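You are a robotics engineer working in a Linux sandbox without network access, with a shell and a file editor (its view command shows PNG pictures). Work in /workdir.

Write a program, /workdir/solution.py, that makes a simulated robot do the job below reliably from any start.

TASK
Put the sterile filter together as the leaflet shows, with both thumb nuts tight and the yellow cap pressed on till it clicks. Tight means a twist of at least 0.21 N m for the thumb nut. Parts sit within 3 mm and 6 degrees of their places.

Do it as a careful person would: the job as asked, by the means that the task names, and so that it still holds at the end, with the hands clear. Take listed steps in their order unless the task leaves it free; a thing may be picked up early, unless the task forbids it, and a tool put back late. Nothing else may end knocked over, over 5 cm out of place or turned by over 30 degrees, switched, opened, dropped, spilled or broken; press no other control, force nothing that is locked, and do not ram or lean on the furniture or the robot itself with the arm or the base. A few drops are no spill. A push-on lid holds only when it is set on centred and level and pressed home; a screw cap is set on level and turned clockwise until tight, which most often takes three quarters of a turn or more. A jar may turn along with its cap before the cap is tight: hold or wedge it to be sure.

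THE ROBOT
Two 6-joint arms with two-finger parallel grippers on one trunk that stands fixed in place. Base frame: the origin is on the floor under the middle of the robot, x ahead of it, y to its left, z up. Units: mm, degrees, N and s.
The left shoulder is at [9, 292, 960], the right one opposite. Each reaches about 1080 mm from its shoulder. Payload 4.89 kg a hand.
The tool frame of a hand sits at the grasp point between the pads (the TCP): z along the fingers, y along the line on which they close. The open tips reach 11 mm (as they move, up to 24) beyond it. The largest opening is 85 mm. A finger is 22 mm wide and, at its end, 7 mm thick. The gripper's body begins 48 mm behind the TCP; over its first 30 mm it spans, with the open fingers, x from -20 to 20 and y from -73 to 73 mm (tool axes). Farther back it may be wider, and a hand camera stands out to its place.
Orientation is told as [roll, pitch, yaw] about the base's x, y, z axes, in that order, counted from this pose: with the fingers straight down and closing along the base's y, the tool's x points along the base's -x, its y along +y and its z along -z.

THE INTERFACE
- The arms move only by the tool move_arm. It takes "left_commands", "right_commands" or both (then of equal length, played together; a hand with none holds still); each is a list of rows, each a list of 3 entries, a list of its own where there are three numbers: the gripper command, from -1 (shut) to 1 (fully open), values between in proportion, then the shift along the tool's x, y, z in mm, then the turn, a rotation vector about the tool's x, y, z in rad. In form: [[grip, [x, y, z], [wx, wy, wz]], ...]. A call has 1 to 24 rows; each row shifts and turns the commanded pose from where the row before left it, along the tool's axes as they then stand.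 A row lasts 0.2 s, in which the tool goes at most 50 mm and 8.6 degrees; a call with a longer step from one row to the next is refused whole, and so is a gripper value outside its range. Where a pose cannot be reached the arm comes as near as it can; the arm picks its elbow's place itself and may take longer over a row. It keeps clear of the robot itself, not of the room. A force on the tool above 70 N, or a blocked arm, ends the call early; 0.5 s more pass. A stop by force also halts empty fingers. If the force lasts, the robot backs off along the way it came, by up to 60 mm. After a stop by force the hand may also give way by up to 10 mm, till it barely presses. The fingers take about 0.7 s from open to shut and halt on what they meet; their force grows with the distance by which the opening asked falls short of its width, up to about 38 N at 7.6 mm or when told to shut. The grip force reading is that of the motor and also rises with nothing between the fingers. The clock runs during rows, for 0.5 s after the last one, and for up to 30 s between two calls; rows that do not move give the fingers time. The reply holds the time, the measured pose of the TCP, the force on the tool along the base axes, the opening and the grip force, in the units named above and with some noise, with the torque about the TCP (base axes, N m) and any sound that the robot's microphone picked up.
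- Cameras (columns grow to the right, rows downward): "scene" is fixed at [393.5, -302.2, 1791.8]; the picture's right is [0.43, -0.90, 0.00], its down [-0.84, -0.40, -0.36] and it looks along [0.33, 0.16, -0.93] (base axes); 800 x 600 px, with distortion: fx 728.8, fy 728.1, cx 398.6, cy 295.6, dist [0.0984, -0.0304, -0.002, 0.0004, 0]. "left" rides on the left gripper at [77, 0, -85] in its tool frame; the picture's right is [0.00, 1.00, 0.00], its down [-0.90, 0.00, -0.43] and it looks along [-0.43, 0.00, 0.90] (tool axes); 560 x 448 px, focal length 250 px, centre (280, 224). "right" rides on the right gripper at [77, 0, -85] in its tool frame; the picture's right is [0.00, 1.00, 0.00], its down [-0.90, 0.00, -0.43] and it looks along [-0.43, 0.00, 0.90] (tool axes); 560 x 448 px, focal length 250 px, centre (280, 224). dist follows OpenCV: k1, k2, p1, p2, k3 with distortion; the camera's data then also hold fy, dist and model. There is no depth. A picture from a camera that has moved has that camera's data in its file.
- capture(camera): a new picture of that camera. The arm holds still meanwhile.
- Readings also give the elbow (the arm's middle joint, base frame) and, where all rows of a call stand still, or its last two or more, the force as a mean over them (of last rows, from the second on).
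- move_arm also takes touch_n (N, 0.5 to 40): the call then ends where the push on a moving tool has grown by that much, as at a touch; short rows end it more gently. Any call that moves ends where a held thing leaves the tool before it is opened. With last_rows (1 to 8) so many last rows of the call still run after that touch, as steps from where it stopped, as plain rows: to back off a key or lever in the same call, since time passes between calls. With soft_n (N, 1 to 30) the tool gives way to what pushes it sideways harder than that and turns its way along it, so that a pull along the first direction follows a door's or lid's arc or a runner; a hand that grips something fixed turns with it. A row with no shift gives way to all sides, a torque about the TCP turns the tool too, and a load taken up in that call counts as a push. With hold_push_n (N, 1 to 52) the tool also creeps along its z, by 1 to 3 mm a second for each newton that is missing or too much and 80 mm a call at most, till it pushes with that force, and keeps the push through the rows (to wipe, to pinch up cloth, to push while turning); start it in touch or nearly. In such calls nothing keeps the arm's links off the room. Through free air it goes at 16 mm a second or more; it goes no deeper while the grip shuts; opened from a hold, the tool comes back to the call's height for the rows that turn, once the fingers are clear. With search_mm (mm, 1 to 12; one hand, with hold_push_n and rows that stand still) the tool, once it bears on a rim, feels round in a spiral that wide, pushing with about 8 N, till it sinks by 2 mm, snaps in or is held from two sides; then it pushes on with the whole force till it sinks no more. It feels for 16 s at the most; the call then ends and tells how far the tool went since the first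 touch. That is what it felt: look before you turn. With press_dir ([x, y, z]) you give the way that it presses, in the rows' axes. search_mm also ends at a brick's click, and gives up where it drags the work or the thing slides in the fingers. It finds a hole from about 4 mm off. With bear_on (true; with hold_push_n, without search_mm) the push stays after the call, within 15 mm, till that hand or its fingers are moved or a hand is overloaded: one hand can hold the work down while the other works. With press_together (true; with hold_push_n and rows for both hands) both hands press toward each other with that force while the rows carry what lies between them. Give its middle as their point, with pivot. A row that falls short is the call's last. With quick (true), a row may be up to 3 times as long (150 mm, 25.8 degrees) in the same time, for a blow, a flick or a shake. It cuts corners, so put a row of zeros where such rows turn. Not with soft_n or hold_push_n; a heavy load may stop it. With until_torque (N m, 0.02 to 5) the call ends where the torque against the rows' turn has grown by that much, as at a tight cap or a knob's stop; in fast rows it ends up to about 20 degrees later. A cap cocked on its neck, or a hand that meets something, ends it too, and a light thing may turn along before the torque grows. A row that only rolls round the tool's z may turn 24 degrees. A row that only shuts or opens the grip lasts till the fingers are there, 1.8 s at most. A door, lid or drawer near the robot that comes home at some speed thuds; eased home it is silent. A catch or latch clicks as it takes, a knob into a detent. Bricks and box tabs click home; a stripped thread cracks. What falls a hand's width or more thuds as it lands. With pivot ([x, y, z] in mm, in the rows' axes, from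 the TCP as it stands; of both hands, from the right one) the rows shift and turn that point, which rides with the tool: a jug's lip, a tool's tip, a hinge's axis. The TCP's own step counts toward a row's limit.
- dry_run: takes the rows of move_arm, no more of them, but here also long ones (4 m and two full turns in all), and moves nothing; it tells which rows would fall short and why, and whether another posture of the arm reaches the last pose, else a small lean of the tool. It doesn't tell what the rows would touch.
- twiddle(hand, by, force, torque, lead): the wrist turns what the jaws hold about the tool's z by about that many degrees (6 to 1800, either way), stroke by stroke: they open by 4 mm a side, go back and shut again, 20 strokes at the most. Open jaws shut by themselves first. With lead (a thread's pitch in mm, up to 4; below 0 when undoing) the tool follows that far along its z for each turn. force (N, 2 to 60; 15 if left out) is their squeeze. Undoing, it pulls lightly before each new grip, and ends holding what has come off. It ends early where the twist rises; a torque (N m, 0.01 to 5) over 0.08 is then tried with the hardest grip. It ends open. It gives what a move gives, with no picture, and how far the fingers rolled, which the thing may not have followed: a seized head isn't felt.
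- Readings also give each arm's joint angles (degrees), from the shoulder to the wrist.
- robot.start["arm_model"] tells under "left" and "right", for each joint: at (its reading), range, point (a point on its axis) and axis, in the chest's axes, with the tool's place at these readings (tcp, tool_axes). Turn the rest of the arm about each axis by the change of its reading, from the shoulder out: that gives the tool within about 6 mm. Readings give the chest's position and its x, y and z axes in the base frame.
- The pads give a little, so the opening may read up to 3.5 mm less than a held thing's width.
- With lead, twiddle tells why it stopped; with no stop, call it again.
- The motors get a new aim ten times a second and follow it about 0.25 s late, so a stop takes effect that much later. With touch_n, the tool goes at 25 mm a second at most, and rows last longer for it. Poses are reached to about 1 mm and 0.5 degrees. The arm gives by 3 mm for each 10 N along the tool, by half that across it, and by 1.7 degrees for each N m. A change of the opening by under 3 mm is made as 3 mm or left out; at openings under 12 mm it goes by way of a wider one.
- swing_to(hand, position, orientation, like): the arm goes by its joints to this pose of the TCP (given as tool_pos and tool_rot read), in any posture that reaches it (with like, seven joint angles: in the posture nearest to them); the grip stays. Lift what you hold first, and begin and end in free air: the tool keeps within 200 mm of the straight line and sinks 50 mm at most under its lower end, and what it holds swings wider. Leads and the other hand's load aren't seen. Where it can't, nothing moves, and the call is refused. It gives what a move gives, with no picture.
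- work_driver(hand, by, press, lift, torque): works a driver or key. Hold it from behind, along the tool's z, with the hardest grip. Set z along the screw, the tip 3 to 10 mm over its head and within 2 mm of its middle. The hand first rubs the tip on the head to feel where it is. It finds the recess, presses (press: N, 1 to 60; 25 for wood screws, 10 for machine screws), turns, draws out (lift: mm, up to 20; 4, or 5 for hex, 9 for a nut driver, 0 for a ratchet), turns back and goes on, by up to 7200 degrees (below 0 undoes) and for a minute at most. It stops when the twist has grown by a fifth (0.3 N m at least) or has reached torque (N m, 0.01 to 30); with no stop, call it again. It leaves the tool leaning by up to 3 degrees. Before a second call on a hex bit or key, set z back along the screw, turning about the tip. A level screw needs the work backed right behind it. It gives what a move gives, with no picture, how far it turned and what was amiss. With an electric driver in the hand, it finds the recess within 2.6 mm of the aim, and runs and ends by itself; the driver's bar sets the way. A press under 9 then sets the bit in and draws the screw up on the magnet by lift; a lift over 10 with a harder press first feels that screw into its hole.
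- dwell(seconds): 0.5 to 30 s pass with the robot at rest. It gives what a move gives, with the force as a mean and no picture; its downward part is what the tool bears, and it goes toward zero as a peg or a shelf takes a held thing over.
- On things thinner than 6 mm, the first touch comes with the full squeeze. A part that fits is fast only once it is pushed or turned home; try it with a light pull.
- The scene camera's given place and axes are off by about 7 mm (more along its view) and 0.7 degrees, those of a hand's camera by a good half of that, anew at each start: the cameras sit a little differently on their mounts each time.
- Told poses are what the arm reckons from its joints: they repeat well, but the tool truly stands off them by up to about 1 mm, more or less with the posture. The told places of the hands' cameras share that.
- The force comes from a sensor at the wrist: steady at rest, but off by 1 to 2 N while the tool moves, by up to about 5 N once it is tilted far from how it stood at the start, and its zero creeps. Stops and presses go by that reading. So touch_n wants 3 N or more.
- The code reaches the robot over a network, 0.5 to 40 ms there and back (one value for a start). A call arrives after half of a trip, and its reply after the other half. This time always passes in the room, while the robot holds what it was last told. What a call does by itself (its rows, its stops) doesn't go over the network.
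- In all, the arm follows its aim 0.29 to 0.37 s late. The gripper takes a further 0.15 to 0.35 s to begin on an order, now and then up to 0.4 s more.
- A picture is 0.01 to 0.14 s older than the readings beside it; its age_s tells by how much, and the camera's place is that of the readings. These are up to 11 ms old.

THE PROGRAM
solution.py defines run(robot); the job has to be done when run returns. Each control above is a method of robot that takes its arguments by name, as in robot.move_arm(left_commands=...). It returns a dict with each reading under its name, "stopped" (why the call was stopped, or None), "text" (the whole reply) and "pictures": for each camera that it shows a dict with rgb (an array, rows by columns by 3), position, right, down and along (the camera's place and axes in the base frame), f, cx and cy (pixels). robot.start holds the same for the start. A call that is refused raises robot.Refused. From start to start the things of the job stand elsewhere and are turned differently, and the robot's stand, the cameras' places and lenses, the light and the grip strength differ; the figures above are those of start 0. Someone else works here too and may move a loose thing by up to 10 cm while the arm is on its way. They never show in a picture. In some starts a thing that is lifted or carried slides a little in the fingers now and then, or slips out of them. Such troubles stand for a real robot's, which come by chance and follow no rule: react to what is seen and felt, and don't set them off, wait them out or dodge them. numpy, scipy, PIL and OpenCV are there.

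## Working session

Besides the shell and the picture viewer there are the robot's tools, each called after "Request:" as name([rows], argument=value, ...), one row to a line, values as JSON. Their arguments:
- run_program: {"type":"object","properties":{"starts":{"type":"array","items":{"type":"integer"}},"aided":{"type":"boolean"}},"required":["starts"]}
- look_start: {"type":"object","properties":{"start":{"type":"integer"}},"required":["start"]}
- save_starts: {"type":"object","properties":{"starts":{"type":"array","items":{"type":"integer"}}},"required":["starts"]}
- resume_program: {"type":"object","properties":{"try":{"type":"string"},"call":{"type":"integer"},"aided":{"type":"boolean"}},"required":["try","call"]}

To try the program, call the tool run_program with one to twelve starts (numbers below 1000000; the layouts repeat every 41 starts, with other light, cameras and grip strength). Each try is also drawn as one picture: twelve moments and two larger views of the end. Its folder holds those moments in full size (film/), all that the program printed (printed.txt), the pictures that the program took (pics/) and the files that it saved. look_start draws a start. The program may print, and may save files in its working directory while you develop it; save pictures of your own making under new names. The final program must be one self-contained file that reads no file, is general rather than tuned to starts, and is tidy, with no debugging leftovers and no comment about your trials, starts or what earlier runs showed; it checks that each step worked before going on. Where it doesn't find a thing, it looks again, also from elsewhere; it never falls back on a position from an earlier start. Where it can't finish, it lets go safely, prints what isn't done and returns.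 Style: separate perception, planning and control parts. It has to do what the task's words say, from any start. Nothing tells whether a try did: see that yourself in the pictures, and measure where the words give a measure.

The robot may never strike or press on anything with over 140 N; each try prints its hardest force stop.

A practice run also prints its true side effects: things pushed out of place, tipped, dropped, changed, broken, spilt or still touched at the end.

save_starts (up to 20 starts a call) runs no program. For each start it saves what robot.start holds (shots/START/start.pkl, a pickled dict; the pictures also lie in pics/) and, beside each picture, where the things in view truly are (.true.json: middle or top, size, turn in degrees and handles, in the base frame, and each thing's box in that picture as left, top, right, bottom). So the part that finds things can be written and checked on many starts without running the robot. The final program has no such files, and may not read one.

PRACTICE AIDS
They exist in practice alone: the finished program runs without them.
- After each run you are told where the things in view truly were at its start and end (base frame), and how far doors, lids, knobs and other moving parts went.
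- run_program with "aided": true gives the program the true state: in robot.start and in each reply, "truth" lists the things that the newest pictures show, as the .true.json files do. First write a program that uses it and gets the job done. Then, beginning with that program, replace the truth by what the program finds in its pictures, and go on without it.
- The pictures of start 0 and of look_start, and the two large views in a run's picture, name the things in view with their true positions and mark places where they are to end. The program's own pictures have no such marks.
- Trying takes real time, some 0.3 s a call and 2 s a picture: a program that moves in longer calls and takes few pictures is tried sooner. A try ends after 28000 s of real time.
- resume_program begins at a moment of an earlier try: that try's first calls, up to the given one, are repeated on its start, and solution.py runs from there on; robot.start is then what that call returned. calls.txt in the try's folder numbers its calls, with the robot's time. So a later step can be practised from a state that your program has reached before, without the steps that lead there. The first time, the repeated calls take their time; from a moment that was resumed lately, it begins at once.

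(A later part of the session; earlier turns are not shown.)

```bash
cd /workdir && cat src/e_plan.py
```

```text
# ======================================================================================
# Planning. An aim is a pose of the TCP: (x, y, z, yaw, pitch).
# ======================================================================================

SHOULDER = np.array([60.0, -420.0, 960.0])      # the right one; the left arm is its mirror image
UPPER_ARM, FOREARM, WRIST_OFFSET, WRIST_LINK, TOOL_LENGTH = 425.0, 392.0, 134.0, 100.0, 242.0
LONGEST_STRETCH, WRIST_RANGE = 804.0, 166.0
MIRROR = {"right": np.array([1, 1, 1]), "left": np.array([1, -1, 1])}
PARKED = {"right": np.array([500.0, -330, 1030, 0, 0]), "left": np.array([450.0, 330, 1070, 0, 0])}
TRAVEL_MARGIN, CARRY_MARGIN, WORK_MARGIN = 14.0, 8.0, 2.5
BALL_EXCESS = 6.0               # how far the balls that cover the hand may stand out from it
STAND_OFF, CARRY_HEIGHT, HOVER, RELEASE_PLAY = 58.0, 18.0, 10.0, 11.0
OVER_STUDS = STUD_HEIGHT + 52   # the height of the TCP at which the fingers are clear of the whole filter


def tool_axes(aims):
    return Rotation.from_euler("ZY", np.asarray(aims)[..., 3:], degrees=True).as_matrix() * (-1, 1, -1)


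def tool_frame(aim):
    return Frame(np.array(aim[:3], float), tool_axes(aim))


def shifted(aim, shift):
    return aim + np.r_[shift, 0, 0]


def backed_off(aims, distance=STAND_OFF):
    return aims - distance * tool_axes(aims)[..., 2] @ np.eye(3, 5)


def toward_shoulder(side, aim):
    way = (SHOULDER * MIRROR[side] - aim[:3]) * (1, 1, 0)
    return way / np.linalg.norm(way)


def effort(a, b):
    """About how far any point of the hand travels between two aims."""
    return np.linalg.norm((b - a) * (1, 1, 1, 1.5, 3), axis=-1)


def along(way):
    """Closely spaced aims on the straight lines between these."""
    return np.concatenate([np.linspace(a, b, int(effort(a, b) / 10) + 2) for a, b in zip(way, way[1:])])


def arm_balls(side, aims):
    """Balls (x, y, z, radius) that cover the arm at each aim, and whether the arm reaches it."""
    axes = tool_axes(aims) * MIRROR[side][:, None]
    fingers = axes[:, :, 2]
    wrist = aims[:, :3] * MIRROR[side] - TOOL_LENGTH * fingers - SHOULDER
    spread = np.maximum(np.hypot(wrist[:, 0], wrist[:, 1]), WRIST_OFFSET)
    heading = np.arctan2(wrist[:, 1], wrist[:, 0]) - np.arcsin(WRIST_OFFSET / spread)
    ahead = np.c_[np.cos(heading), np.sin(heading), 0 * heading]
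    across = np.cross(UP, ahead)
    link = np.cross(fingers, across)
    link /= np.linalg.norm(link, axis=1, keepdims=True)
    end = wrist - WRIST_LINK * link - WRIST_OFFSET * across
    stretch = np.linalg.norm(end, axis=1, keepdims=True)
    span = (stretch ** 2 + UPPER_ARM ** 2 - FOREARM ** 2) / (2 * stretch)
    rise = np.sqrt(np.maximum(UPPER_ARM ** 2 - span ** 2, 0))
    elbow = (span * end + rise * np.cross(end, across)) / stretch
    balls = [(elbow + 138 * across, 72), (elbow, 68), (end - 15 * across, 41), (end + 65 * across, 45),
             (wrist - 115 * link, 45), (wrist - 55 * link, 45)]
    balls += [(elbow + (end - elbow) * share + 7 * across, 50) for share in np.arange(1, 8) / 8]
    balls = np.stack([np.c_[(centre + SHOULDER) * MIRROR[side], np.full(len(aims), radius)]
                      for centre, radius in balls], axis=1)
    roll_ok = -(axes[:, :, 0] * link).sum(axis=1) > np.cos(np.radians(WRIST_RANGE))
    roll_ok &= abs(np.degrees(heading) - aims[:, 3] * MIRROR[side][1]) < WRIST_RANGE
    return balls, (stretch[:, 0] < LONGEST_STRETCH) & (stretch[:, 0] > 250) & roll_ok


def hand_balls(opening):
    """Balls (x, y, z, radius) that cover the hand, in the tool frame."""
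    tip, half = fingertip_reach(opening), opening / 2
    finger = [(x, half + 3.5, tip - 4, 4) for x in (-7.5, 0, 7.5)]
    finger += [(x, half + 7, tip - back, 7) for x in (-5, 5) for back in (13, 23, 33)]
    finger += [(x, half + 17, tip - 53, 15) for x in (-5, 5)]
    finger += [(0, half * 0.5 + 31, -62, 21), (0, 42, -82, 22), (0, 14, -72, 23)]
    body = [(81, 0, -100, 25), (52, 0, -108, 16), (-38, 0, -102, 23), (0, 0, -118, 39), (0, 0, -145, 40)]
    body += [(0, 0, z, 44) for z in (-175, -205, -235, -265)]
    return np.r_[finger, np.array(finger) * (1, -1, 1, 1), body]


def part_balls(kind, frame):
    """Points round a part's body, as balls without radius."""
    corners = polygon(kind)
    edges = zip(corners, np.roll(corners, -1, axis=0))
    rim = np.concatenate([np.linspace(a, b, int(np.linalg.norm(b - a) / 12) + 1, endpoint=False) for a, b in edges])
    points = frame.outer(prism(rim, 0, kind.height))
    return np.c_[points, np.zeros(len(points))]


class Space:
    """The free space between the things on the table, the two walls and the neighbouring bench."""

    def __init__(self, world, *without):
        self.floor, self.table = world.height, (world.low, world.high)
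        (front, right), (back, left) = world.low, world.high
        room = [box_corners((-900, 2000), (right - 900, right - 18), (0, 2500)),
                box_corners((back + 18, back + 900), (-1500, 1500), (0, 2500)),
                box_corners((-900, front - 45), (right - 900, right + 5), (0, 2500)),
                box_corners((front - 400, back), (left + 80, left + 900), (0, self.floor + 70)),
                box_corners((front - 400, back), (left + 200, left + 900), (0, self.floor + 150)),
                leaflet_corners(Frame.upright(front + 12, left + 120 + LEAFLET_WIDTH / 2, self.floor + 5))]
        studs = world.studs() if world.base in without else []
        self.faces = [bounding_planes(corners) for corners in room + studs + world.solids(*without)]

    def gap(self, balls):
        """The distance from each ball to the nearest solid."""
        points = np.c_[balls[..., :3].reshape(-1, 3), np.ones(balls[..., 0].size)].T
        nearest = np.min([(faces @ points).max(axis=0) for faces in self.faces], axis=0)
        return nearest.reshape(balls.shape[:-1]) - balls[..., 3]

    def clearance(self, side, aims, body):
        """The room left round the arm and the body's balls at each aim; -inf where it is out of reach."""
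        aims = np.atleast_2d(aims)
        arm, possible = arm_balls(side, aims)
        centres = body[:, :3] @ tool_axes(aims).transpose(0, 2, 1) + aims[:, None, :3]
        hand = np.dstack([centres, np.tile(body[:, 3], (len(aims), 1))])
        possible &= (hand[..., 2] - hand[..., 3]).min(axis=1) > self.floor - 0.5
        room = np.full(len(aims), -np.inf)
        if possible.any():
            room[possible] = self.gap(np.concatenate([arm, hand], axis=1)[possible]).min(axis=1)
        return room

    def within_reach(self, side, aim, body, margin):
        """The aim, drawn toward the robot as far as is needed to leave this margin; or None."""
        ways = (toward_shoulder(side, aim), np.array([0, 1, 0]) * MIRROR[side])
        shifts = sorted(itertools.product(range(0, 200, 10), range(0, 120, 20)), key=sum)
        aims = np.array([shifted(aim, np.dot(shift, ways)) for shift in shifts])
        good = np.flatnonzero(self.clearance(side, aims, body) > margin)
        return aims[good[0]] if len(good) else None

    def route(self, side, start, goal, body):
        """The aims of a short way to the goal that keeps as clear of things as it can."""
        stops = []
        for end, other in ((start, goal), (goal, start)):
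            middle = np.r_[(end[:2] + other[:2]) / 2, end[2:]]
            heights = {max(end[2], self.floor + height) for height in (0, 140, 215, 260, 330)}
            inward = shifted(end, (0, 80, 0) * MIRROR[side])
            for place, z, back, turn in itertools.product((end, middle, inward), heights, (0, 70, 170), (end, other)):
                stops.append(shifted(np.r_[place[:2], z, turn[3:]], back * toward_shoulder(side, place)))
        for margin in (TRAVEL_MARGIN, 6.0, 1.0):
            way = self._search(side, start, goal, body, stops, margin)
            if way:
                return way
        raise Trouble(f"the {side} hand finds no free way")

    def low_route(self, side, start, goal, body):
        """A way for a load that leads close over the table and round things rather than over them, or None."""
        sideways = np.cross(UP, (goal - start)[:3] + 1e-3)
        sideways /= np.linalg.norm(sideways)
        stops = [shifted(np.r_[(start + share * (goal - start))[:3], turn[3:]], aside * sideways + rise * UP)
                 for share, aside, rise, turn
                 in itertools.product((0, 0.33, 0.67, 1), (-120, -60, 0, 60, 120), (0, 20, 50), (start, goal))]
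        return self._search(side, start, goal, body, stops, CARRY_MARGIN, climb_cost=3)

    def _search(self, side, start, goal, body, stops, margin, climb_cost=0):
        """A lazy best-first search for a way by any of these stops. Near tight ends less room will do."""
        ends = np.clip(self.clearance(side, [start, goal], body) - 1, -30, margin)

        def is_free(a, b):
            aims = along([a, b])
            away = [np.linalg.norm(aims[:, :3] - end[:3], axis=1) for end in (start, goal)]
            needed = np.minimum(*(end + 0.12 * np.maximum(far - 25, 0) for end, far in zip(ends, away)))
            enough = self.clearance(side, aims, body) >= np.minimum(needed, margin)
            return (enough | (effort(aims, start) < 12)).all()

        stops = np.unique(np.round([*stops, backed_off(start), backed_off(goal)], 3), axis=0)
        nodes = np.array([start, goal, *stops[self.clearance(side, stops, body) > ends.min()]])
        queue, reached = [(0.0, 0.0, (0,))], set()
        while queue:
            _, cost, path = heapq.heappop(queue)
            last = path[-1]
            if last in reached or (last and not is_free(nodes[path[-2]], nodes[last])):
                continue
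            if last == 1:
                return [nodes[i] for i in path[1:]]
            reached.add(last)
            onward = cost + effort(nodes[last], nodes) + climb_cost * abs(nodes[:, 2] - nodes[last, 2]) + 60
            hopes = onward + 1.3 * effort(nodes, goal)
            for i in set(range(len(nodes))) - reached:
                heapq.heappush(queue, (hopes[i], onward[i], path + (i,)))
        return None


@dataclass(frozen=True)
class Hold:
    """Where the fingers take a part."""
    width: float
    height: float       # over the part's underside, of the point of the pads that lies PAD_DEPTH from their tips
    any_yaw: bool = True


PAD_DEPTH = 6.0
PITCHES = np.arange(-51, 52, 3)
STEEPEST_SET_DOWN = -45.5   # beyond this pitch the camera meets the table
# The first hold is the one for fitting the part; a second one serves only to fetch it.
HOLDS = {BASE: [Hold(2 * CUP_RADIUS, 30)], DISC: [Hold(46, 10.5)], RING: [Hold(56, 8.5)], BARREL: [Hold(56, 27)],
         SEAL: [Hold(54, 11)], PLATE: [Hold(56, 7.5, any_yaw=False), Hold(9, 23.5)], NUT: [Hold(30, 10)],
         CAP: [Hold(20, 10)]}


@dataclass
class Grasp:
    side: str
    hold: Hold
    aim: np.ndarray
    before: np.ndarray      # the aim from which the hand goes straight in
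    opening: float
    merit: float
    tip_by: float = 0.0     # the change of pitch before the part is set down


def grasp_aims(kind, hold, frame, turns):
    """For rows of (yaw, pitch), the aims at which the pads lie on a part's axis, clear of what it lies on."""
    turns = np.atleast_2d(turns)
    lean = np.radians(abs(turns[:, 1]))
    pad_points = np.tile(frame.outer(hold.height * UP), (len(turns), 1))
    lowest = lowest_point(kind, frame) + 1.5 + 12 * np.sin(lean) + PAD_DEPTH * np.cos(lean)
    pad_points[:, 2] = np.maximum(pad_points[:, 2], lowest)
    return backed_off(np.c_[pad_points, turns], fingertip_reach(hold.width) - PAD_DEPTH)


def half_turns(yaw):
    return wrapped(yaw, 180) + np.array([-180, 0, 180])


def plan_grasp(space, kind, frame, side="right", hold=None, pitches=(0,), yaws=None, usual=(0, 0), margin=WORK_MARGIN):
    """The roomiest way for a hand to come down on a part at this frame, near the usual (yaw, pitch); or None."""
    hold, rise = hold or HOLDS[kind][0], STUD_HEIGHT if kind is BASE else STAND_OFF
    if yaws is None:
        yaws = np.arange(-200, 201, 5.0) if hold.any_yaw else half_turns(frame.yaw)
    every_aim = grasp_aims(kind, hold, frame, list(itertools.product(yaws, pitches)))
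    every_aim = every_aim[arm_balls(side, shifted(every_aim, CARRY_HEIGHT * UP))[1]]
    grasps = []
    for play in (18, 8) if len(every_aim) else ():
        body = hand_balls(hold.width + play)
        room_there = space.clearance(side, every_aim, body)
        aims, room_there = every_aim[room_there >= margin], room_there[room_there >= margin]
        if not len(aims):
            continue
        approaches = [shifted(aims, rise * UP)]
        if any(pitches):
            approaches += [backed_off(aims, rise), shifted(aims, (-rise / 2, 0, rise))]
        for befores in approaches:
            steps = np.linspace(aims, befores, int(rise / 19) + 1)[1:]
            room = np.min([space.clearance(side, step, body) for step in steps] + [room_there], axis=0)
            merit = np.minimum(room, 18) + 0.6 * play - abs(aims[:, 3:] - usual) @ (0.02, 0.25) - 100 * (room < margin)
            best = merit.argmax()
            if room[best] >= margin:
                grasps.append(Grasp(side, hold, aims[best], befores[best], hold.width + play, merit[best]))
    return max(grasps, key=lambda grasp: grasp.merit, default=None)


def adapted(grasp, kind, planned, frame):
    """The grasp for a part that has turned out to lie at this frame, near the planned one."""
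    turned = 0 if grasp.hold.any_yaw else wrapped(frame.yaw - planned.yaw, 180)
    aim = grasp_aims(kind, grasp.hold, frame, grasp.aim[3:] + (turned, 0))[0]
    return replace(grasp, aim=aim, before=grasp.before + aim - grasp.aim)


@dataclass
class Seating:
    """How the right hand brings a part onto the filter."""
    aim: np.ndarray     # with the part at rest
    away: np.ndarray    # to which the empty hand rises
    entry: list         # from low beside the base, up and across to just over the seat


def fall_risk(world, way):
    """A cost for how far a load passes over the filter, and for how soon it could roll from there off the table."""
    base, exposure = world.base.frame, np.linalg.norm(way)
    lengthwise, sideways, _ = way @ base.axes
    falls = base.axes @ ((0, np.sign(sideways), 0) if abs(sideways) > 0.3 * exposure else (np.sign(lengthwise), 0, 0))
    to_open_edges = np.array([base.origin[0] - world.low[0], world.high[1] - base.origin[1]])
    runway = (to_open_edges / np.maximum(falls[:2] * (-1, 1), 0.1)).min()
    return 9 * exposure + max(400 - runway, 0)


def plan_seatings(world, part, held, start):
    """Ways to seat a part that is held like this, the safest first."""
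    space, kind, base = Space(world, part), part.kind, world.base.frame
    width = HOLDS[kind][0].width
    load = part_balls(kind, held)
    body = np.r_[hand_balls(width), load]
    rest = world.seat(part).outer([0, 0, SEAT_TRAVEL.get(kind, 0)])
    yaws = wrapped(base.yaw + held.yaw, 180) + np.arange(-180, 181, 10 if kind.is_round else 180)
    bearings, distances = circle(1, 0, 24) @ base.axes.T, np.arange(30, 170, 4)
    options = []
    for yaw in yaws[abs(yaws) < 200]:
        aim = np.r_[rest - tool_axes([0, 0, 0, yaw, 0]) @ held.origin, yaw, 0]
        away = over_studs(world, aim)
        room = space.clearance("right", along([aim, away]), hand_balls(width + RELEASE_PLAY)).min()
        if room < 0.5:
            continue
        hover = shifted(aim, (LEAD_IN[kind] + HOVER + kind.height / 7) * UP)
        rims = base.inner(tool_frame(aim).outer(load[:, :3]) + distances[:, None, None] * bearings[:, None, None])
        nearest = distances[(depth_outside(BASE, rims).min(axis=2) > CARRY_MARGIN + 2).argmax(axis=1)]
        shifts = np.concatenate([bearings * (nearest[:, None] + extra) for extra in (0, 12, 25, 45)])
        feet = np.array([shifted(np.r_[aim[:2], start[2], aim[3:]], shift) for shift in shifts])
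        for foot in feet[space.clearance("right", feet, body) > CARRY_MARGIN]:
            cost = fall_risk(world, (foot - aim)[:3] * (1, 1, 0)) + effort(start, foot) + 40 * max(5 - room, 0)
            for extra in (0, 25, 60, 110):
                over = shifted(hover, extra * UP)
                options.append((cost + 5 * extra, Seating(aim, away, [foot, np.r_[foot[:2], over[2:]], over, hover])))
    return (seating for _, seating in sorted(options, key=lambda option: option[0])
            if space.clearance("right", along(seating.entry), body).min() > 3)


def over_studs(world, aim):
    return np.r_[aim[:2], world.height + OVER_STUDS, aim[3:]]


def plan_carry(world, part, held, start):
    """The best seating for the right hand's load, and the way to where its entry begins."""
    space = Space(world, part)
    body = np.r_[hand_balls(HOLDS[part.kind][0].width), part_balls(part.kind, held)]
    seatings = list(itertools.islice(plan_seatings(world, part, held, start), 6))
    if not seatings:
        raise Trouble(f"there is no room to fit the {part.kind.name}")
    for seating in seatings:
        way = space.low_route("right", start, seating.entry[0], body)
        if way:
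            return seating, way
    return seatings[0], space.route("right", start, seatings[0].entry[0], body)


def lean_of(frame, yaw):
    """By how much a part's axis leans toward this yaw, counted like a pitch."""
    ahead, _, up = frame.axes[:, 2] @ about_z(yaw)
    return np.degrees(np.arctan2(ahead, up))


def handlings(kind, frame, righting):
    """Ways to handle a part, as (hold, yaws, tip_by): those that bring it nearer to upright, or else just move it."""
    axis = frame.axes[:, 2]
    if abs(axis[2]) > 0.98:
        tips = (-90, 90) if righting and axis[2] < 0 else (0,)
        return list(itertools.product(HOLDS[kind], [None], tips))
    bearing, ways = np.degrees(np.arctan2(axis[1], axis[0])), []
    for hold in HOLDS[kind]:
        if hold.any_yaw or abs(frame.axes[2, 1]) < 0.25:
            for yaw in half_turns(bearing if hold.any_yaw else frame.yaw):
                lean = lean_of(frame, yaw)
                wanted = 90 * (np.sign(lean) * (abs(lean) > 97) if righting else np.round(lean / 90))
                ways.append((hold, [yaw], np.clip(wanted - lean, -96, 96)))
    if abs(axis[2]) < 0.3 and not righting:
        ways.append((Hold(kind.height, kind.height / 2), half_turns(bearing + 90), 0))
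    return ways


def plan_handling(space, kind, frame, righting=True, margin=WORK_MARGIN):
    """The best grasp by either hand, leaning as need be, or None."""
    grasps = []
    for side, (hold, yaws, tip_by) in itertools.product(MIRROR, handlings(kind, frame, righting)):
        pitches = [pitch for pitch in PITCHES if STEEPEST_SET_DOWN < pitch + tip_by <= PITCHES[-1] or not tip_by]
        grasp = plan_grasp(space, kind, frame, side, hold, pitches, yaws, (0, -tip_by / 2), margin)
        if grasp:
            grasp.tip_by = tip_by
            grasp.merit += 3 * (side == "right") + 6 * (hold is HOLDS[kind][0])
            grasps.append(grasp)
    return max(grasps, key=lambda grasp: grasp.merit, default=None)


def plan_fetch(space, kind, frame):
    """A grasp for a part that the right hand cannot take upright, or None."""
    choices = itertools.product((WORK_MARGIN, -1, -BALL_EXCESS), (True, False))
    grasps = (plan_handling(space, kind, frame, righting, margin) for margin, righting in choices)
    return next(filter(None, grasps), None)


def plan_lift(space, side, aim, body):
    """The aim to which a load is raised: just off the table, or clear of what it lay among."""
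    aims = np.array([shifted(aim, rise * UP) for rise in np.arange(CARRY_HEIGHT, 130, 6)])
    return aims[(space.clearance(side, aims, body) > -1).argmax()]


def free_places(world, space, kind, attitudes, start, keep_off):
    """Frames in which a part may rest on the table, with the index of their attitude; near and roomy ones first."""
    base = world.base.frame
    places = plan_grid(world.low + 45, world.high - 45, 20).reshape(-1, 2)
    detour = np.linalg.norm(places - start[:2], axis=1) + 0.7 * np.linalg.norm(places - base.origin[:2], axis=1)
    for room, place, (index, axes) in itertools.product((35, 20, 8), places[np.argsort(detour)], enumerate(attitudes)):
        frame = Frame(np.r_[place, 0] - axes[:, 2] * kind.height / 2, axes)
        frame.origin[2] += world.height - lowest_point(kind, frame)
        rim = part_balls(kind, frame)
        on_table = (rim[:, :2] > world.low + 12).all() and (rim[:, :2] < world.high - 12).all()
        if on_table and space.gap(rim).min() > room and depth_outside(BASE, base.inner(rim[:, :3])).min() > keep_off:
            yield index, frame


def plan_set_down(world, part, taken, held, keep_off):
    """The grasp with which a held part is put down where it can next be taken upright, or tipped further."""
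    space, kind, pitch = Space(world, part), part.kind, taken.aim[4] + taken.tip_by
    yaws = sorted(taken.aim[3] + np.arange(-360, 361, 45), key=lambda yaw: abs(yaw) + abs(yaw - taken.aim[3]))[:8]
    attitudes = [tool_axes([0, 0, 0, yaw, pitch]) @ held.axes for yaw in yaws]
    upright = attitudes[0][2, 2] > 0.9
    any_yaw = upright and kind.is_round
    for index, frame in free_places(world, space, kind, [np.eye(3)] if any_yaw else attitudes, taken.aim, keep_off):
        nearby = [Frame(frame.origin + shift, frame.axes) for shift in ((20, 15, 0), (0, -15, 0), (0, 0, 0))]
        if upright and not all(plan_grasp(space, kind, near) for near in nearby):
            continue
        grasp = plan_grasp(space, kind, frame, taken.side, taken.hold, [pitch], None if any_yaw else [yaws[index]],
                           usual=(taken.aim[3], pitch))
        if grasp and (upright or all(plan_handling(space, kind, near) for near in nearby)):
            return grasp
    raise Trouble(f"there is no free place for the {kind.name}")


def plan_fastening(world, part, fingertip_height, opening):
    """An upright aim on the axis of a fitted part, with the fingertips this high over its underside."""
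    place = part.frame.outer((fingertip_height + fingertip_reach(opening)) * UP)
    aims = np.array([np.r_[place, yaw, 0] for yaw in (0, 15, -15, 30, -30, 45, -45)])
    above = [over_studs(world, aim) for aim in aims]
    room = Space(world, part, world.base, world.plate).clearance("right", above, hand_balls(opening))
    return aims[np.minimum(room, TRAVEL_MARGIN).argmax()]


def studs_in_reach(base, spare):
    """Whether the right hand can stand upright over both studs, with this much reach to spare."""
    aims = [np.r_[base.outer([x, 0, OVER_STUDS]) + (spare, 0, 0), 0, 0] for x in (-STUD_OFFSET, STUD_OFFSET)]
    return arm_balls("right", np.array(aims))[1].all()


def plan_base_shift(world):
    """The least shift that brings the studs within reach, and the parts that lie in its way."""
    base = world.base.frame
    fixed = [bounding_planes(solid) for solid in world.solids(*world.placed())]
    options = []
    for bearing in range(-60, 61, 10):
        way = about_z(bearing) @ toward_shoulder("right", base.origin)
        distances = (d for d in range(6, 300, 3) if studs_in_reach(Frame(base.origin + d * way, base.axes), spare=12))
        distance = next(distances, None)
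        if distance is None:
            continue
        sweep = [Frame(base.origin + d * way, base.axes) for d in np.linspace(4, distance, 8)]
        rims = np.concatenate([part_balls(BASE, frame) for frame in sweep])[:, :3]
        if all(height_over(planes, rims).min() > 3 for planes in fixed) and (rims[:, :2] > world.low).all():
            blockers = [part for part in world.loose() if depth_outside(part.kind, part.frame.inner(rims)).min() < 22]
            options.append((distance + 12 * len(blockers), distance * way, blockers))
    if not options:
        raise Trouble("the base cannot be brought within reach")
    return min(options, key=lambda option: option[0])[1:]


def plan_overlooks(world, target, body, now):
    """Two aims that show a point of the filter from different sides, and as much as can be of the base."""
    choices = np.array(list(itertools.product(range(-180, 181, 15), (0, -12, -24), (0, 25, 50, 77))))
    aims = np.c_[np.tile(np.r_[target[:2], world.height + STUD_HEIGHT + 55], (len(choices), 1)), choices[:, :2]]
    to_eye = tool_axes(aims) @ CAMERA_PLACE
    aims[:, :2] += (tool_axes(aims)[:, :, 0] * choices[:, 2:] - to_eye)[:, :2]
    eyes = aims[:, :3] + to_eye
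    covered = np.maximum(65 - abs(world.base.frame.inner(eyes)[:, 1]), 0) if world.plate.fitted else choices[:, 2] / 4
    alone = np.where(Space(world).clearance("right", aims, body) > TRAVEL_MARGIN, 4 * covered, np.inf)
    apart = np.linalg.norm((eyes[:, None] - eyes)[..., :2], axis=2)
    costs = (alone + effort(now, aims))[:, None] + alone + effort(aims[:, None], aims) + 6 * np.maximum(75 - apart, 0)
    if np.isinf(costs.min()):
        raise Trouble("there is no room to look at the filter")
    return aims[list(np.unravel_index(costs.argmin(), costs.shape))]


def lookouts(world, side):
    """Aims from which a hand's camera overlooks the table, the most telling ones first."""
    (front, right), left, z = world.low, world.high[1], world.height + 305
    if side == "left":
        return np.array([(front + 130, left - 110, z, 0, -8), (front + 230, left - 90, z, 0, -20)])
    return np.array([(front + 140, right + 245, z, 0, -8), (front + 140, right + 430, z, 0, -8),
                     (front + 250, right + 230, z, -25, -20), (front + 170, right + 530, z - 60, 70, -10),
                     (front + 200, right + 300, z - 60, -90, 0), (front + 60, right + 400, z - 60, 0, 0)])


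def calibration_aims(base):
    """Aims that show the base from many sides and in many parts of the picture."""
    around = [(-10, 0, 275, -135, 0), (0, -70, 205, -90, 0), (-20, 60, 205, -70, -20), (-50, 100, 205, 0, -12),
              (55, 0, 205, 0, 0), (-50, -100, 205, 0, -12), (-20, -60, 205, 70, -20), (0, 70, 205, 90, 0),
              (-10, 0, 275, 135, 0)]
    return [shifted(np.array(aim, float), base.origin) for aim in around]


def close_up_aims(space, base, body, now):
    """Up to two aims low over the base's cup that show it from opposite sides, the nearer one first."""
    yaws = wrapped(base.yaw, 180) + np.add.outer([-180, 0, 180], [-30, -15, 0, 15, 30]).ravel()
    aims = np.array([np.r_[base.origin + 110 * UP, yaw, 0] for yaw in yaws])
    aims = aims[space.clearance("right", aims, body) > TRAVEL_MARGIN]
    return min(itertools.permutations(aims, 2), default=(),
               key=lambda pair: abs(abs(pair[0][3] - pair[1][3]) - 180) + 0.1 * abs(pair[0][3] - now[3]))


def aims_around(space, side, target, body):
    """Aims from which the camera sees a point from all sides, each as low as there is room."""
    aims = []
    for yaw in (-140, -70, 0, 70, 140):
        options = np.array([np.r_[target - back * about_z(yaw + swing)[:, 0] + height * UP, yaw + swing, pitch]
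                            for height in (90, 130, 170, 220) for back in (0.4 * height, 0, -50)
                            for swing in (0, -20, 20) for pitch in (0, -15)])
        aims += list(options[space.clearance(side, options, body) > TRAVEL_MARGIN + 2][:1])
    return aims
```

```bash
cd /workdir && cat src/c_pose.py src/d_world.py src/f_control.py
```

```text
# The circular edges of a round part, as (radius, height, which way the face looks). The first two
# bound its body. Holes have a negative radius.
CIRCLES = {DISC: [(22.7, 13.7, 1), (22.7, 0.3, -1)],
           RING: [(27.7, 13.7, 1), (27.7, 0.3, -1), (-23.5, 11.5, 1), (-23.5, 2.5, -1)],
           BARREL: [(27.8, 54.5, 1), (27.8, 5, -1), (23, 0, -1), (-19.7, 54, 1), (-19, 0, -1)],
           SEAL: [(26.6, 13, 1), (26.6, 3, -1), (18.5, 0, -1), (-9.5, 13.5, 1), (-9.5, 0, -1)],
           NUT: [(14.9, 15.2, 1), (14.9, 6.2, -1), (7.5, 0, -1), (-3.6, 14.5, 1), (-4.2, 0.5, -1)],
           CAP: [(9.6, 16.3, 1), (9.6, 0.5, -1), (7.5, 18, 1), (-5.3, 0.8, -1)]}


def edge_model(kind, faces):
    """Points on the edges of these faces, the face's and the side's normals, and how far from behind they show."""
    if not kind.is_round:
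        points, normals = perimeter(kind)
        return points + kind.height * UP, np.tile(UP, (len(points), 1)), normals, np.ones(len(points))
    rows = []
    for index, (radius, height, face) in enumerate(CIRCLES[kind]):
        overhang = 2 if index < 2 else 0.5 * (radius > 0)
        rows += [(abs(radius) * way + height * UP, face * UP, np.sign(radius) * way, overhang)
                 for way in circle(1, 0, 28) if face in faces]
    return tuple(map(np.array, zip(*rows)))


def in_front(solids, eye, point):
    """Those of the convex solids that may hide a thing at this point from the eye."""
    both = np.c_[np.r_[eye, 1], np.r_[point, 1]]
    heights = [bounding_planes(solid) @ both for solid in solids]
    return [solid for solid, over in zip(solids, heights) if over.min(axis=1).max() < 0 < over[:, 1].max()]


def agreement(view, layers, model, middles, axes, slack):
    """For each pose of an edge model: how many points show, lie along edges, and have the right colour."""
    points, face, side, overhang = model
    probes = np.concatenate([points, points + 0.2 * np.cross(face, side), points - 1.2 * (face + side)])
    at, beside, inside = np.split(view.project(probes @ axes.transpose(0, 2, 1) + middles[:, None]), 3, axis=1)
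    blur = slack * min(view.scale(middles[0]), 3) / 2
    layers = cv2.GaussianBlur(layers, (0, 0), blur)
    cosine, sine, _, clear = cv2.split(look_up(layers, at))
    sight = (view.eye().origin - middles)[:, None] @ axes - points
    on_face, on_side = ((sight * normal).sum(axis=2) / np.linalg.norm(sight, axis=2) for normal in (face, side))
    shows = ramp(np.maximum(on_face, np.minimum(on_side, on_face + overhang)), 0, 0.2) * ramp(clear, 0.6, 1)
    angle = 2 * np.arctan2(*(beside - at).transpose(2, 0, 1))
    edge = (cosine * np.cos(angle) - sine * np.sin(angle)) * np.hypot(1, blur)
    colour = ramp(look_up(layers, inside)[..., 2], 0, 0.5)
    return np.sum([shows, shows * edge, shows * colour], axis=2)


def fit_pose(views, kind, starts, solids, spread, faces=(1, -1), free=range(6)):
    """A part's frame, from a random search round these frames, and whether the pictures bear it out."""
    middle, brood = kind.height / 2 * UP, 40
    points, *normals = edge_model(kind, faces)
    middles, axes = np.array([start.outer(middle) for start in starts]), np.array([start.axes for start in starts])
    layers = [np.dstack([view.edges(kind is DISC), view.likeness(kind.colour),
                         view.clear(in_front(solids, view.eye().origin, middles[0]))]) for view in views]
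    colour_weight = 0.1 if kind.colour == "metal" else 0.7
    random = np.random.default_rng(0)
    for step in np.geomspace(spread, 0.15, 24):
        moves = random.normal(0, step, (len(middles), brood, 6)) * np.linspace(0, 1, brood)[:, None] ** 0.5
        moves *= np.isin(range(6), free)
        turns = Rotation.from_rotvec(moves[..., 3:].reshape(-1, 3) * 2 / (kind.width, kind.length, kind.length))
        middles = np.repeat(middles, brood, axis=0) + moves[..., :3].reshape(-1, 3)
        axes = np.repeat(axes, brood, axis=0) @ turns.as_matrix()
        shown, on_edge, in_colour = sum(agreement(view, layer, (points - middle, *normals), middles, axes, step)
                                        for view, layer in zip(views, layers))
        scores = (on_edge - 0.25 * shown - colour_weight * (shown - in_colour)).reshape(-1, brood)
        kept = np.argsort(-scores.max(axis=1))[:max(8, int(0.9 * len(scores)))]
        best = brood * kept + scores.argmax(axis=1)[kept]
        middles, axes = middles[best], axes[best]
    edge_share, colour_share = np.array([on_edge, in_colour])[:, best[0]] / max(shown[best[0]], 15 * len(views))
    borne_out = edge_share > 0.36 and (kind.colour == "metal" or colour_share > 0.6)
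    dbg("pose", kind.name, len(views), middles[0], axes[0][:, 2], "%.2f %.2f" % (edge_share, colour_share), borne_out)
    return Frame(middles[0] - axes[0] @ middle, axes[0]), borne_out


def measure_held(view, kind, held):
    """The frame, in the tool's, in which an upright hand's camera sees its load, which may have slid down."""
    slides = np.linspace(0, min(kind.height, 21), 8)
    starts = [view.tool @ Frame(held.origin + slide * UP, held.axes) for slide in slides]
    frame, _ = fit_pose([view], kind, starts, [], 1.5, free=(2,) if kind.is_round else range(6))
    if kind.colour != "metal":
        frame = fit_outline([view], kind, frame, free=(2,), reach=8).frame
    dbg("held", kind.name, (view.tool.inverse() @ frame).origin - held.origin, _)
    return view.tool.inverse() @ frame


def turned_over(kind, frame):
    """The frame of a round part whose body fills the same room the other way up."""
    (_, top, _), (_, bottom, _) = CIRCLES[kind][:2]
    return frame @ Frame((top + bottom) * UP, np.diag([1.0, -1, -1]))


def find_pose(views, kind, middle, solids):
    """The frame of a part that lies any way up with its middle near this point, or None."""
    if kind.is_round:
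        turns = [(0, 0), (0, 180), *itertools.product(range(0, 360, 45), (45, 90, 135))]
    else:
        turns = [(yaw, 0) for yaw in range(0, 180, 8)]
    starts = [Frame(middle - axes[:, 2] * kind.height / 2, axes)
              for axes in Rotation.from_euler("ZY", turns, degrees=True).as_matrix()]
    frame, borne_out = fit_pose(views, kind, starts, solids, kind.length / 8)
    if kind in REVERSIBLE:
        frame = frame if frame.axes[2, 2] > 0 else turned_over(kind, frame)
    elif kind.is_round:
        frame, borne_out = fit_pose(views, kind, [frame, turned_over(kind, frame)] * 4, solids, 2.0)
    return frame if borne_out else None


def colour_blobs(views, kind, places, backdrop, hidden):
    """Those of the places at which several views show a patch of a part's colour and size, best first."""
    votes, counts = np.zeros((2, len(places)))
    for view in views:
        clear = view.clear(hidden)
        likeness = view.likeness(kind.colour) * clear * (1 - view.clear(backdrop))
        size = kind.width * view.focal / (view.eye().origin[2] - places[:, 2].min())
        if kind is RING:
            likeness = cv2.morphologyEx(likeness, cv2.MORPH_CLOSE, np.ones((int(size) | 1,) * 2))
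        patch = cv2.GaussianBlur(likeness, (0, 0), size / 5) - cv2.GaussianBlur(likeness, (0, 0), size)
        pixels = view.project(places)
        votes += np.maximum(sample(patch, pixels), 0)
        counts += sample(clear, pixels)
    scores, blobs = votes / (counts + 1), []
    while len(blobs) < 3 and scores.max() > 0.2:
        blobs.append(places[scores.argmax()])
        dbg("blob", kind.name, blobs[-1], "%.2f" % scores.max())
        scores[np.linalg.norm(places - blobs[-1], axis=1) < kind.width + 15] = 0
    return blobs


LEAST_SCORE = {BASE: 0.6, PLATE: 0.72, RING: 0.45}


@dataclass(eq=False)
class Part:
    kind: Kind
    frame: Frame = None     # None while it is in a hand or its place is unknown
    offset: float = 0.0     # of its seat along the base
    fitted: bool = False
    tumbled: bool = False   # it may lie any way up, or on other things

    def features(self):
        """The convex solids that stand out above the main body, in the part's frame."""
        if self.kind is PLATE:
            return [post(11, 10, NIPPLE_HEIGHT)]
        if self.kind is BASE:
            nozzle = box_corners((-5, 5), (-54, 54), (22, 34))
            studs = [post(COLLAR_RADIUS, 14, STUD_HEIGHT, x) for x in (-STUD_OFFSET, STUD_OFFSET)]
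            return studs + [post(CUP_RADIUS, 14, CUP_HEIGHT), nozzle]
        return []

    def shape(self):
        return [prism(polygon(self.kind), 0, self.kind.height)] + self.features()


class World:
    """What is known of the table and the things on it."""

    def __init__(self):
        self.height = BENCH_HEIGHT
        self.low = self.high = self.leaflet = None
        self.base = Part(BASE)
        self.parts = [Part(kind) for kind in ORDER]
        self.plate = self.parts[ORDER.index(PLATE)]
        for nut, side in zip((part for part in self.parts if part.kind is NUT), (-1, 1)):
            nut.offset = side * STUD_OFFSET

    def placed(self):
        return [part for part in [self.base] + self.parts if part.frame is not None]

    def loose(self):
        return [part for part in self.parts if part.frame is not None and not part.fitted]

    def solids(self, *without):
        """The things on the table as convex solids."""
        solids = [part.frame.outer(solid) for part in self.placed() if part not in without for solid in part.shape()]
        return solids + ([] if self.leaflet is None else [leaflet_corners(self.leaflet)])

    def studs(self):
        return [self.base.frame.outer(stud) for stud in self.base.features()[:2]]

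    def seat(self, part):
        return self.base.frame @ Frame.upright(part.offset, 0, part.kind.seat)

    def map_table(self, views):
        self.low, self.high, self.leaflet = find_table(views, self.height)

    def measure(self, part, views, frame, reach=6.0):
        """The fit of a part that stands on the table near this frame."""
        hidden = self.solids(part) + [frame.outer(solid) for solid in part.features()]
        return fit_outline(views, part.kind, frame, hidden, reach=reach)

    def sight(self, part, views, near=None, within=140.0):
        """The frame of a part that stands on the table in any of these views, or None."""
        low, high = self.low - 2, self.high + 2
        if near is not None:
            low, high = np.maximum(low, near.origin[:2] - within), np.minimum(high, near.origin[:2] + within)
        leaflet = self.solids(*self.placed())
        others = [other for other in self.placed() if other is not part and not other.fitted]
        best = (0.0, None)
        for view in views if (low < high).all() else []:
            for score, frame in spot(view, part.kind, low, high, self.height, leaflet)[:4]:
                taken = any(depth_outside(other.kind, other.frame.inner(frame.origin)) < 5 for other in others)
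                if taken or score < LEAST_SCORE.get(part.kind, 0.6):
                    continue
                fit = self.measure(part, [view], frame)
                merit = score + fit.support * fit.visible + 0.3 * min(view.scale(frame.origin), 1.0)
                if near is not None:
                    merit -= np.linalg.norm(frame.origin[:2] - near.origin[:2]) / 300
                if fit.support > 0.55 and fit.visible > 0.4 and merit > best[0]:
                    best = (merit, fit.frame)
        return best[1]

    def seek(self, part, views):
        """Points at which a tumbled part may lie, on the table or on the filter, likeliest first."""
        grid = plan_grid(self.low, self.high, 4).reshape(-1, 2)
        on_table = np.c_[grid, np.full(len(grid), self.height)]
        on_base = on_table[depth_outside(BASE, self.base.frame.inner(on_table)) < 10]
        places = np.concatenate([(on_table if z < 30 else on_base) + z * UP for z in range(9, 165, 6)])
        unlike = [other for other in self.placed() if other is part or other.kind.colour != part.kind.colour]
        backdrop = [box_corners(*np.c_[self.low + 8, self.high - 8], [self.height]),
                    self.base.frame.outer(prism(polygon(BASE), 0, STUD_HEIGHT))]
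        return colour_blobs(views, part.kind, places, backdrop, self.solids(*unlike))

    def note_pose(self, part, frame):
        """Takes in where a part was seen: on its seat, upright on the table, or neither."""
        kind, seat = part.kind, self.seat(part)
        top = seat.inner(frame.outer(kind.height * UP)) - kind.height * UP
        cocked = np.hypot(*frame.axes[2, :2] * (kind.length, kind.width)) / 2
        level = frame.axes[2, 2] > np.cos(np.radians(14)) and cocked < 5
        turned = 0 if kind.is_round else wrapped(frame.yaw - seat.yaw, 180)
        travel = SEAT_TRAVEL.get(kind, 0)
        over_table = lowest_point(kind, frame) - self.height
        part.fitted = level and np.hypot(*top[:2]) < 2.8 and -4.5 < top[2] < travel + 4.5 and abs(turned) < 4
        part.tumbled = not part.fitted and not (level and over_table < 3)
        dbg("noted", kind.name, top, "%.1f %.1f" % (cocked, over_table), part.fitted, part.tumbled)
        if part.fitted:
            part.frame = seat @ Frame(np.clip(top[2], 0, travel) * UP)
        elif part.tumbled:
            part.frame = Frame(frame.origin - over_table * (over_table < 3) * UP, frame.axes)
        else:
            part.frame = Frame.upright(*frame.outer(kind.height * UP)[:2], self.height, frame.yaw)

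    def calibrate_on_base(self, views):
        """Calibrates the views' camera and measures the table's height. False if the views disagree."""
        base, sightings = self.base, []
        drain = base.frame.outer([0, 0, DRAIN_HEIGHT])
        for view in views:
            frame = base.frame if view.camera.calibrated else self.sight(base, [view], base.frame)
            pixel = frame and find_drain(view, frame, [frame.outer(stud) for stud in base.features()[:2]])
            if pixel is not None:
                sightings.append((view, drain, pixel))
        if len(sightings) < 6:
            return False
        shift, misses = calibrate(views[0].camera, sightings, points_known=False)
        dbg("calib", len(views), misses, drain + shift, views[0].camera.error)
        if (misses < 0.6).sum() < max(6, len(misses) - 2):
            return False
        self.height += shift[2]
        base.frame = self.measure(base, views, Frame(base.frame.origin + shift, base.frame.axes)).frame
        return True

    def calibrate_on_parts(self, views):
        """Calibrates the views' camera on things that the other camera has measured."""
        sightings = []
        for view, part in itertools.product(views, self.placed()):
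            seen, top = self.sight(part, [view], part.frame, within=28), part.kind.height * UP
            if seen is not None:
                sightings.append((view, part.frame.origin + top, view.project(seen.origin + top)))
        calibrate(views[0].camera, sightings, points_known=True)

    def track(self, view, *without):
        """Follows the loose parts that this view shows well; those that are gone become unknown."""
        for part in self.loose():
            if part not in without and view.scale(part.frame.origin) > 0.7:
                fit = self.measure(part, [view], part.frame)
                if fit.visible > 0.85 and fit.support < 0.25:
                    part.frame = self.sight(part, [view], part.frame)

    def measure_filter(self, views, hidden=()):
        base = self.base
        hidden = [*hidden, *self.solids(base), *map(base.frame.outer, base.features())]
        return fit_outline(views, BASE, base.frame, hidden, stiffness=0.5)

    def filter_has_moved(self, view, load_corners):
        fit = self.measure_filter([view], [load_corners])
        dbg("moved?", "%.1f %.2f %.2f" % (displacement(BASE, self.base.frame, fit.frame), fit.support, fit.visible))
        return fit.visible > 0.2 and (fit.support < 0.6 or displacement(BASE, self.base.frame, fit.frame) > 3)

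    def follow_filter(self, views):
        """Corrects the filter's place. False if it is not about where it was."""
        fit = self.measure_filter(views)
        dbg("filter", fit.frame.origin[:2], "%.2f %.2f %.2f" % (fit.frame.yaw, fit.support, fit.visible), fit.doubt)
        there = fit.support > 0.7 and fit.doubt.max() < 0.7
        if there:
            self.move_filter(fit.frame)
        return there

    def move_filter(self, frame):
        before = self.base.frame
        self.base.frame = Frame.upright(*frame.origin, before.yaw + wrapped(frame.yaw - before.yaw, 180))
        for part in self.parts:
            if part.fitted:
                part.frame = self.base.frame @ before.inverse() @ part.frame


# ======================================================================================
# Control
# ======================================================================================

MOST_ROWS = 24


class Dropped(Trouble):
    """A held part has left the fingers."""


class Bumped(Trouble):
    """The arm has met something that it did not expect."""


class Hand:
    """One arm with its gripper and camera."""

    def __init__(self, robot, side):
        self.robot, self.side = robot, side
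        self.reply = robot.start
        self.camera = Camera()
        self.sounds = ""
        self.asked_opening = self.opening
        self.commanded = self.frame

    def reading(self, name):
        return np.array(self.reply[f"{self.side}_{name}"], float)

    @property
    def opening(self):
        return float(np.clip(self.reading("width"), 0, 85))

    @property
    def frame(self):
        axes = Rotation.from_euler("xyz", self.reading("tool_rot"), degrees=True).as_matrix() * (-1, 1, -1)
        return Frame(self.reading("tool_pos"), axes)

    def aim_of(self, frame):
        """A frame near the present one as an aim, with the yaw counted as the wrist is wound."""
        yaw, pitch, _ = Rotation.from_matrix(frame.axes * (-1, 1, -1)).as_euler("ZYX", degrees=True)
        joints = self.reading("joint angles")
        wound = (joints[0] - joints[-1]) * MIRROR[self.side][1]
        return np.r_[frame.origin, wound + wrapped(yaw - wound), pitch]

    @property
    def aim(self):
        return self.aim_of(self.frame)

    def _ask(self, control, **arguments):
        try:
            return control(**arguments)
        except self.robot.Refused as refusal:
            raise Trouble(f"the robot refused a call: {refusal}") from refusal

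    def look(self):
        picture = self._ask(self.robot.capture, camera=self.side)["pictures"][self.side]
        return View(self.camera, picture, self.reading("tool_pos"), self.opening)

    def _send(self, frames, **options):
        """Plays one row for each frame. True if the call ended at a touch or twist that was asked for."""
        rows, grip = [], self.asked_opening / 42.5 - 1
        for before, after in zip([self.commanded] + frames, frames):
            step = before.inverse() @ after
            turn = Rotation.from_matrix(step.axes).as_rotvec()
            rows.append([grip, step.origin.round(4).tolist(), turn.round(7).tolist()])
        self.reply = self._ask(self.robot.move_arm, **{f"{self.side}_commands": rows}, **options)
        stopped = self.reply["stopped"]
        self.commanded = self.frame if stopped else frames[-1]
        self.sounds += self.reply.get("heard") or ""
        if stopped and "left the tool" in stopped:
            raise Dropped(stopped)
        if stopped and "asked" not in stopped and "search_mm" not in options:
            raise Bumped(stopped)
        return bool(stopped)

    def move(self, aim, stride=36.0, **options):
        """Goes straight to an aim, easing in and out. True if a touch that was asked for ended it early."""
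        for _ in range(2):
            start = self.aim_of(self.commanded)
            length = max(effort(start, aim) / stride, np.linalg.norm((aim - start)[3:]) / 8)
            if options:
                shares = np.linspace(0, 1, int(length) + 2)[1:]
            else:
                rows = np.arange(int(length) + 3)
                speeds = np.minimum(np.minimum(rows, rows[::-1]) + 1, 3)
                shares = np.r_[np.cumsum(speeds) / speeds.sum(), 1]
            frames = [tool_frame(start + (aim - start) * share) for share in shares]
            for first in range(0, len(frames), MOST_ROWS):
                if self._send(frames[first:first + MOST_ROWS], **options):
                    return True
            if self._catch_up() < 8:
                return False
        raise Bumped(f"the {self.side} arm fell short of its aim")

    def _catch_up(self):
        """Draws the commanded pose, which can only be reckoned, toward the measured one. Returns their distance."""
        miss = self.commanded.inverse() @ self.frame
        turn = Rotation.from_matrix(miss.axes).as_rotvec(degrees=True)
        only_friction = np.linalg.norm(miss.origin) < 2 and np.linalg.norm(turn) < 0.8
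        self.commanded = self.commanded.nudged(0.6 * np.r_[miss.origin, turn]) if only_friction else self.frame
        return np.linalg.norm(miss.origin)

    def settle(self, aim, point=(0, 0, 20), tolerance=0.3):
        """Works off what friction in the joints leaves of the way, as measured at a point of the tool."""
        for _ in range(5):
            miss = self.frame.outer(point) - tool_frame(aim).outer(point)
            if np.linalg.norm(miss * (1, 1, 0.3)) < tolerance and abs(self.aim[3] - aim[3]) < tolerance:
                break
            self.move(aim)

    def grip(self, opening):
        self.asked_opening = float(np.clip(opening, 0, 85))
        self._send([self.commanded])

    def feel_round(self, push):
        """Lets a held part that rests on a rim find its way in."""
        self._send([self.commanded] * 4, hold_push_n=push, search_mm=4)
        self.commanded = self.frame

    def twiddle(self, degrees, torque):
        """Screws on what is between the fingers. True once it takes this torque."""
        self.reply = self._ask(self.robot.twiddle, hand=self.side, by=degrees, lead=THREAD_PITCH, torque=torque)
        self.commanded, self.asked_opening = self.frame, self.opening
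        return "torque asked" in (self.reply["stopped"] or "")
```

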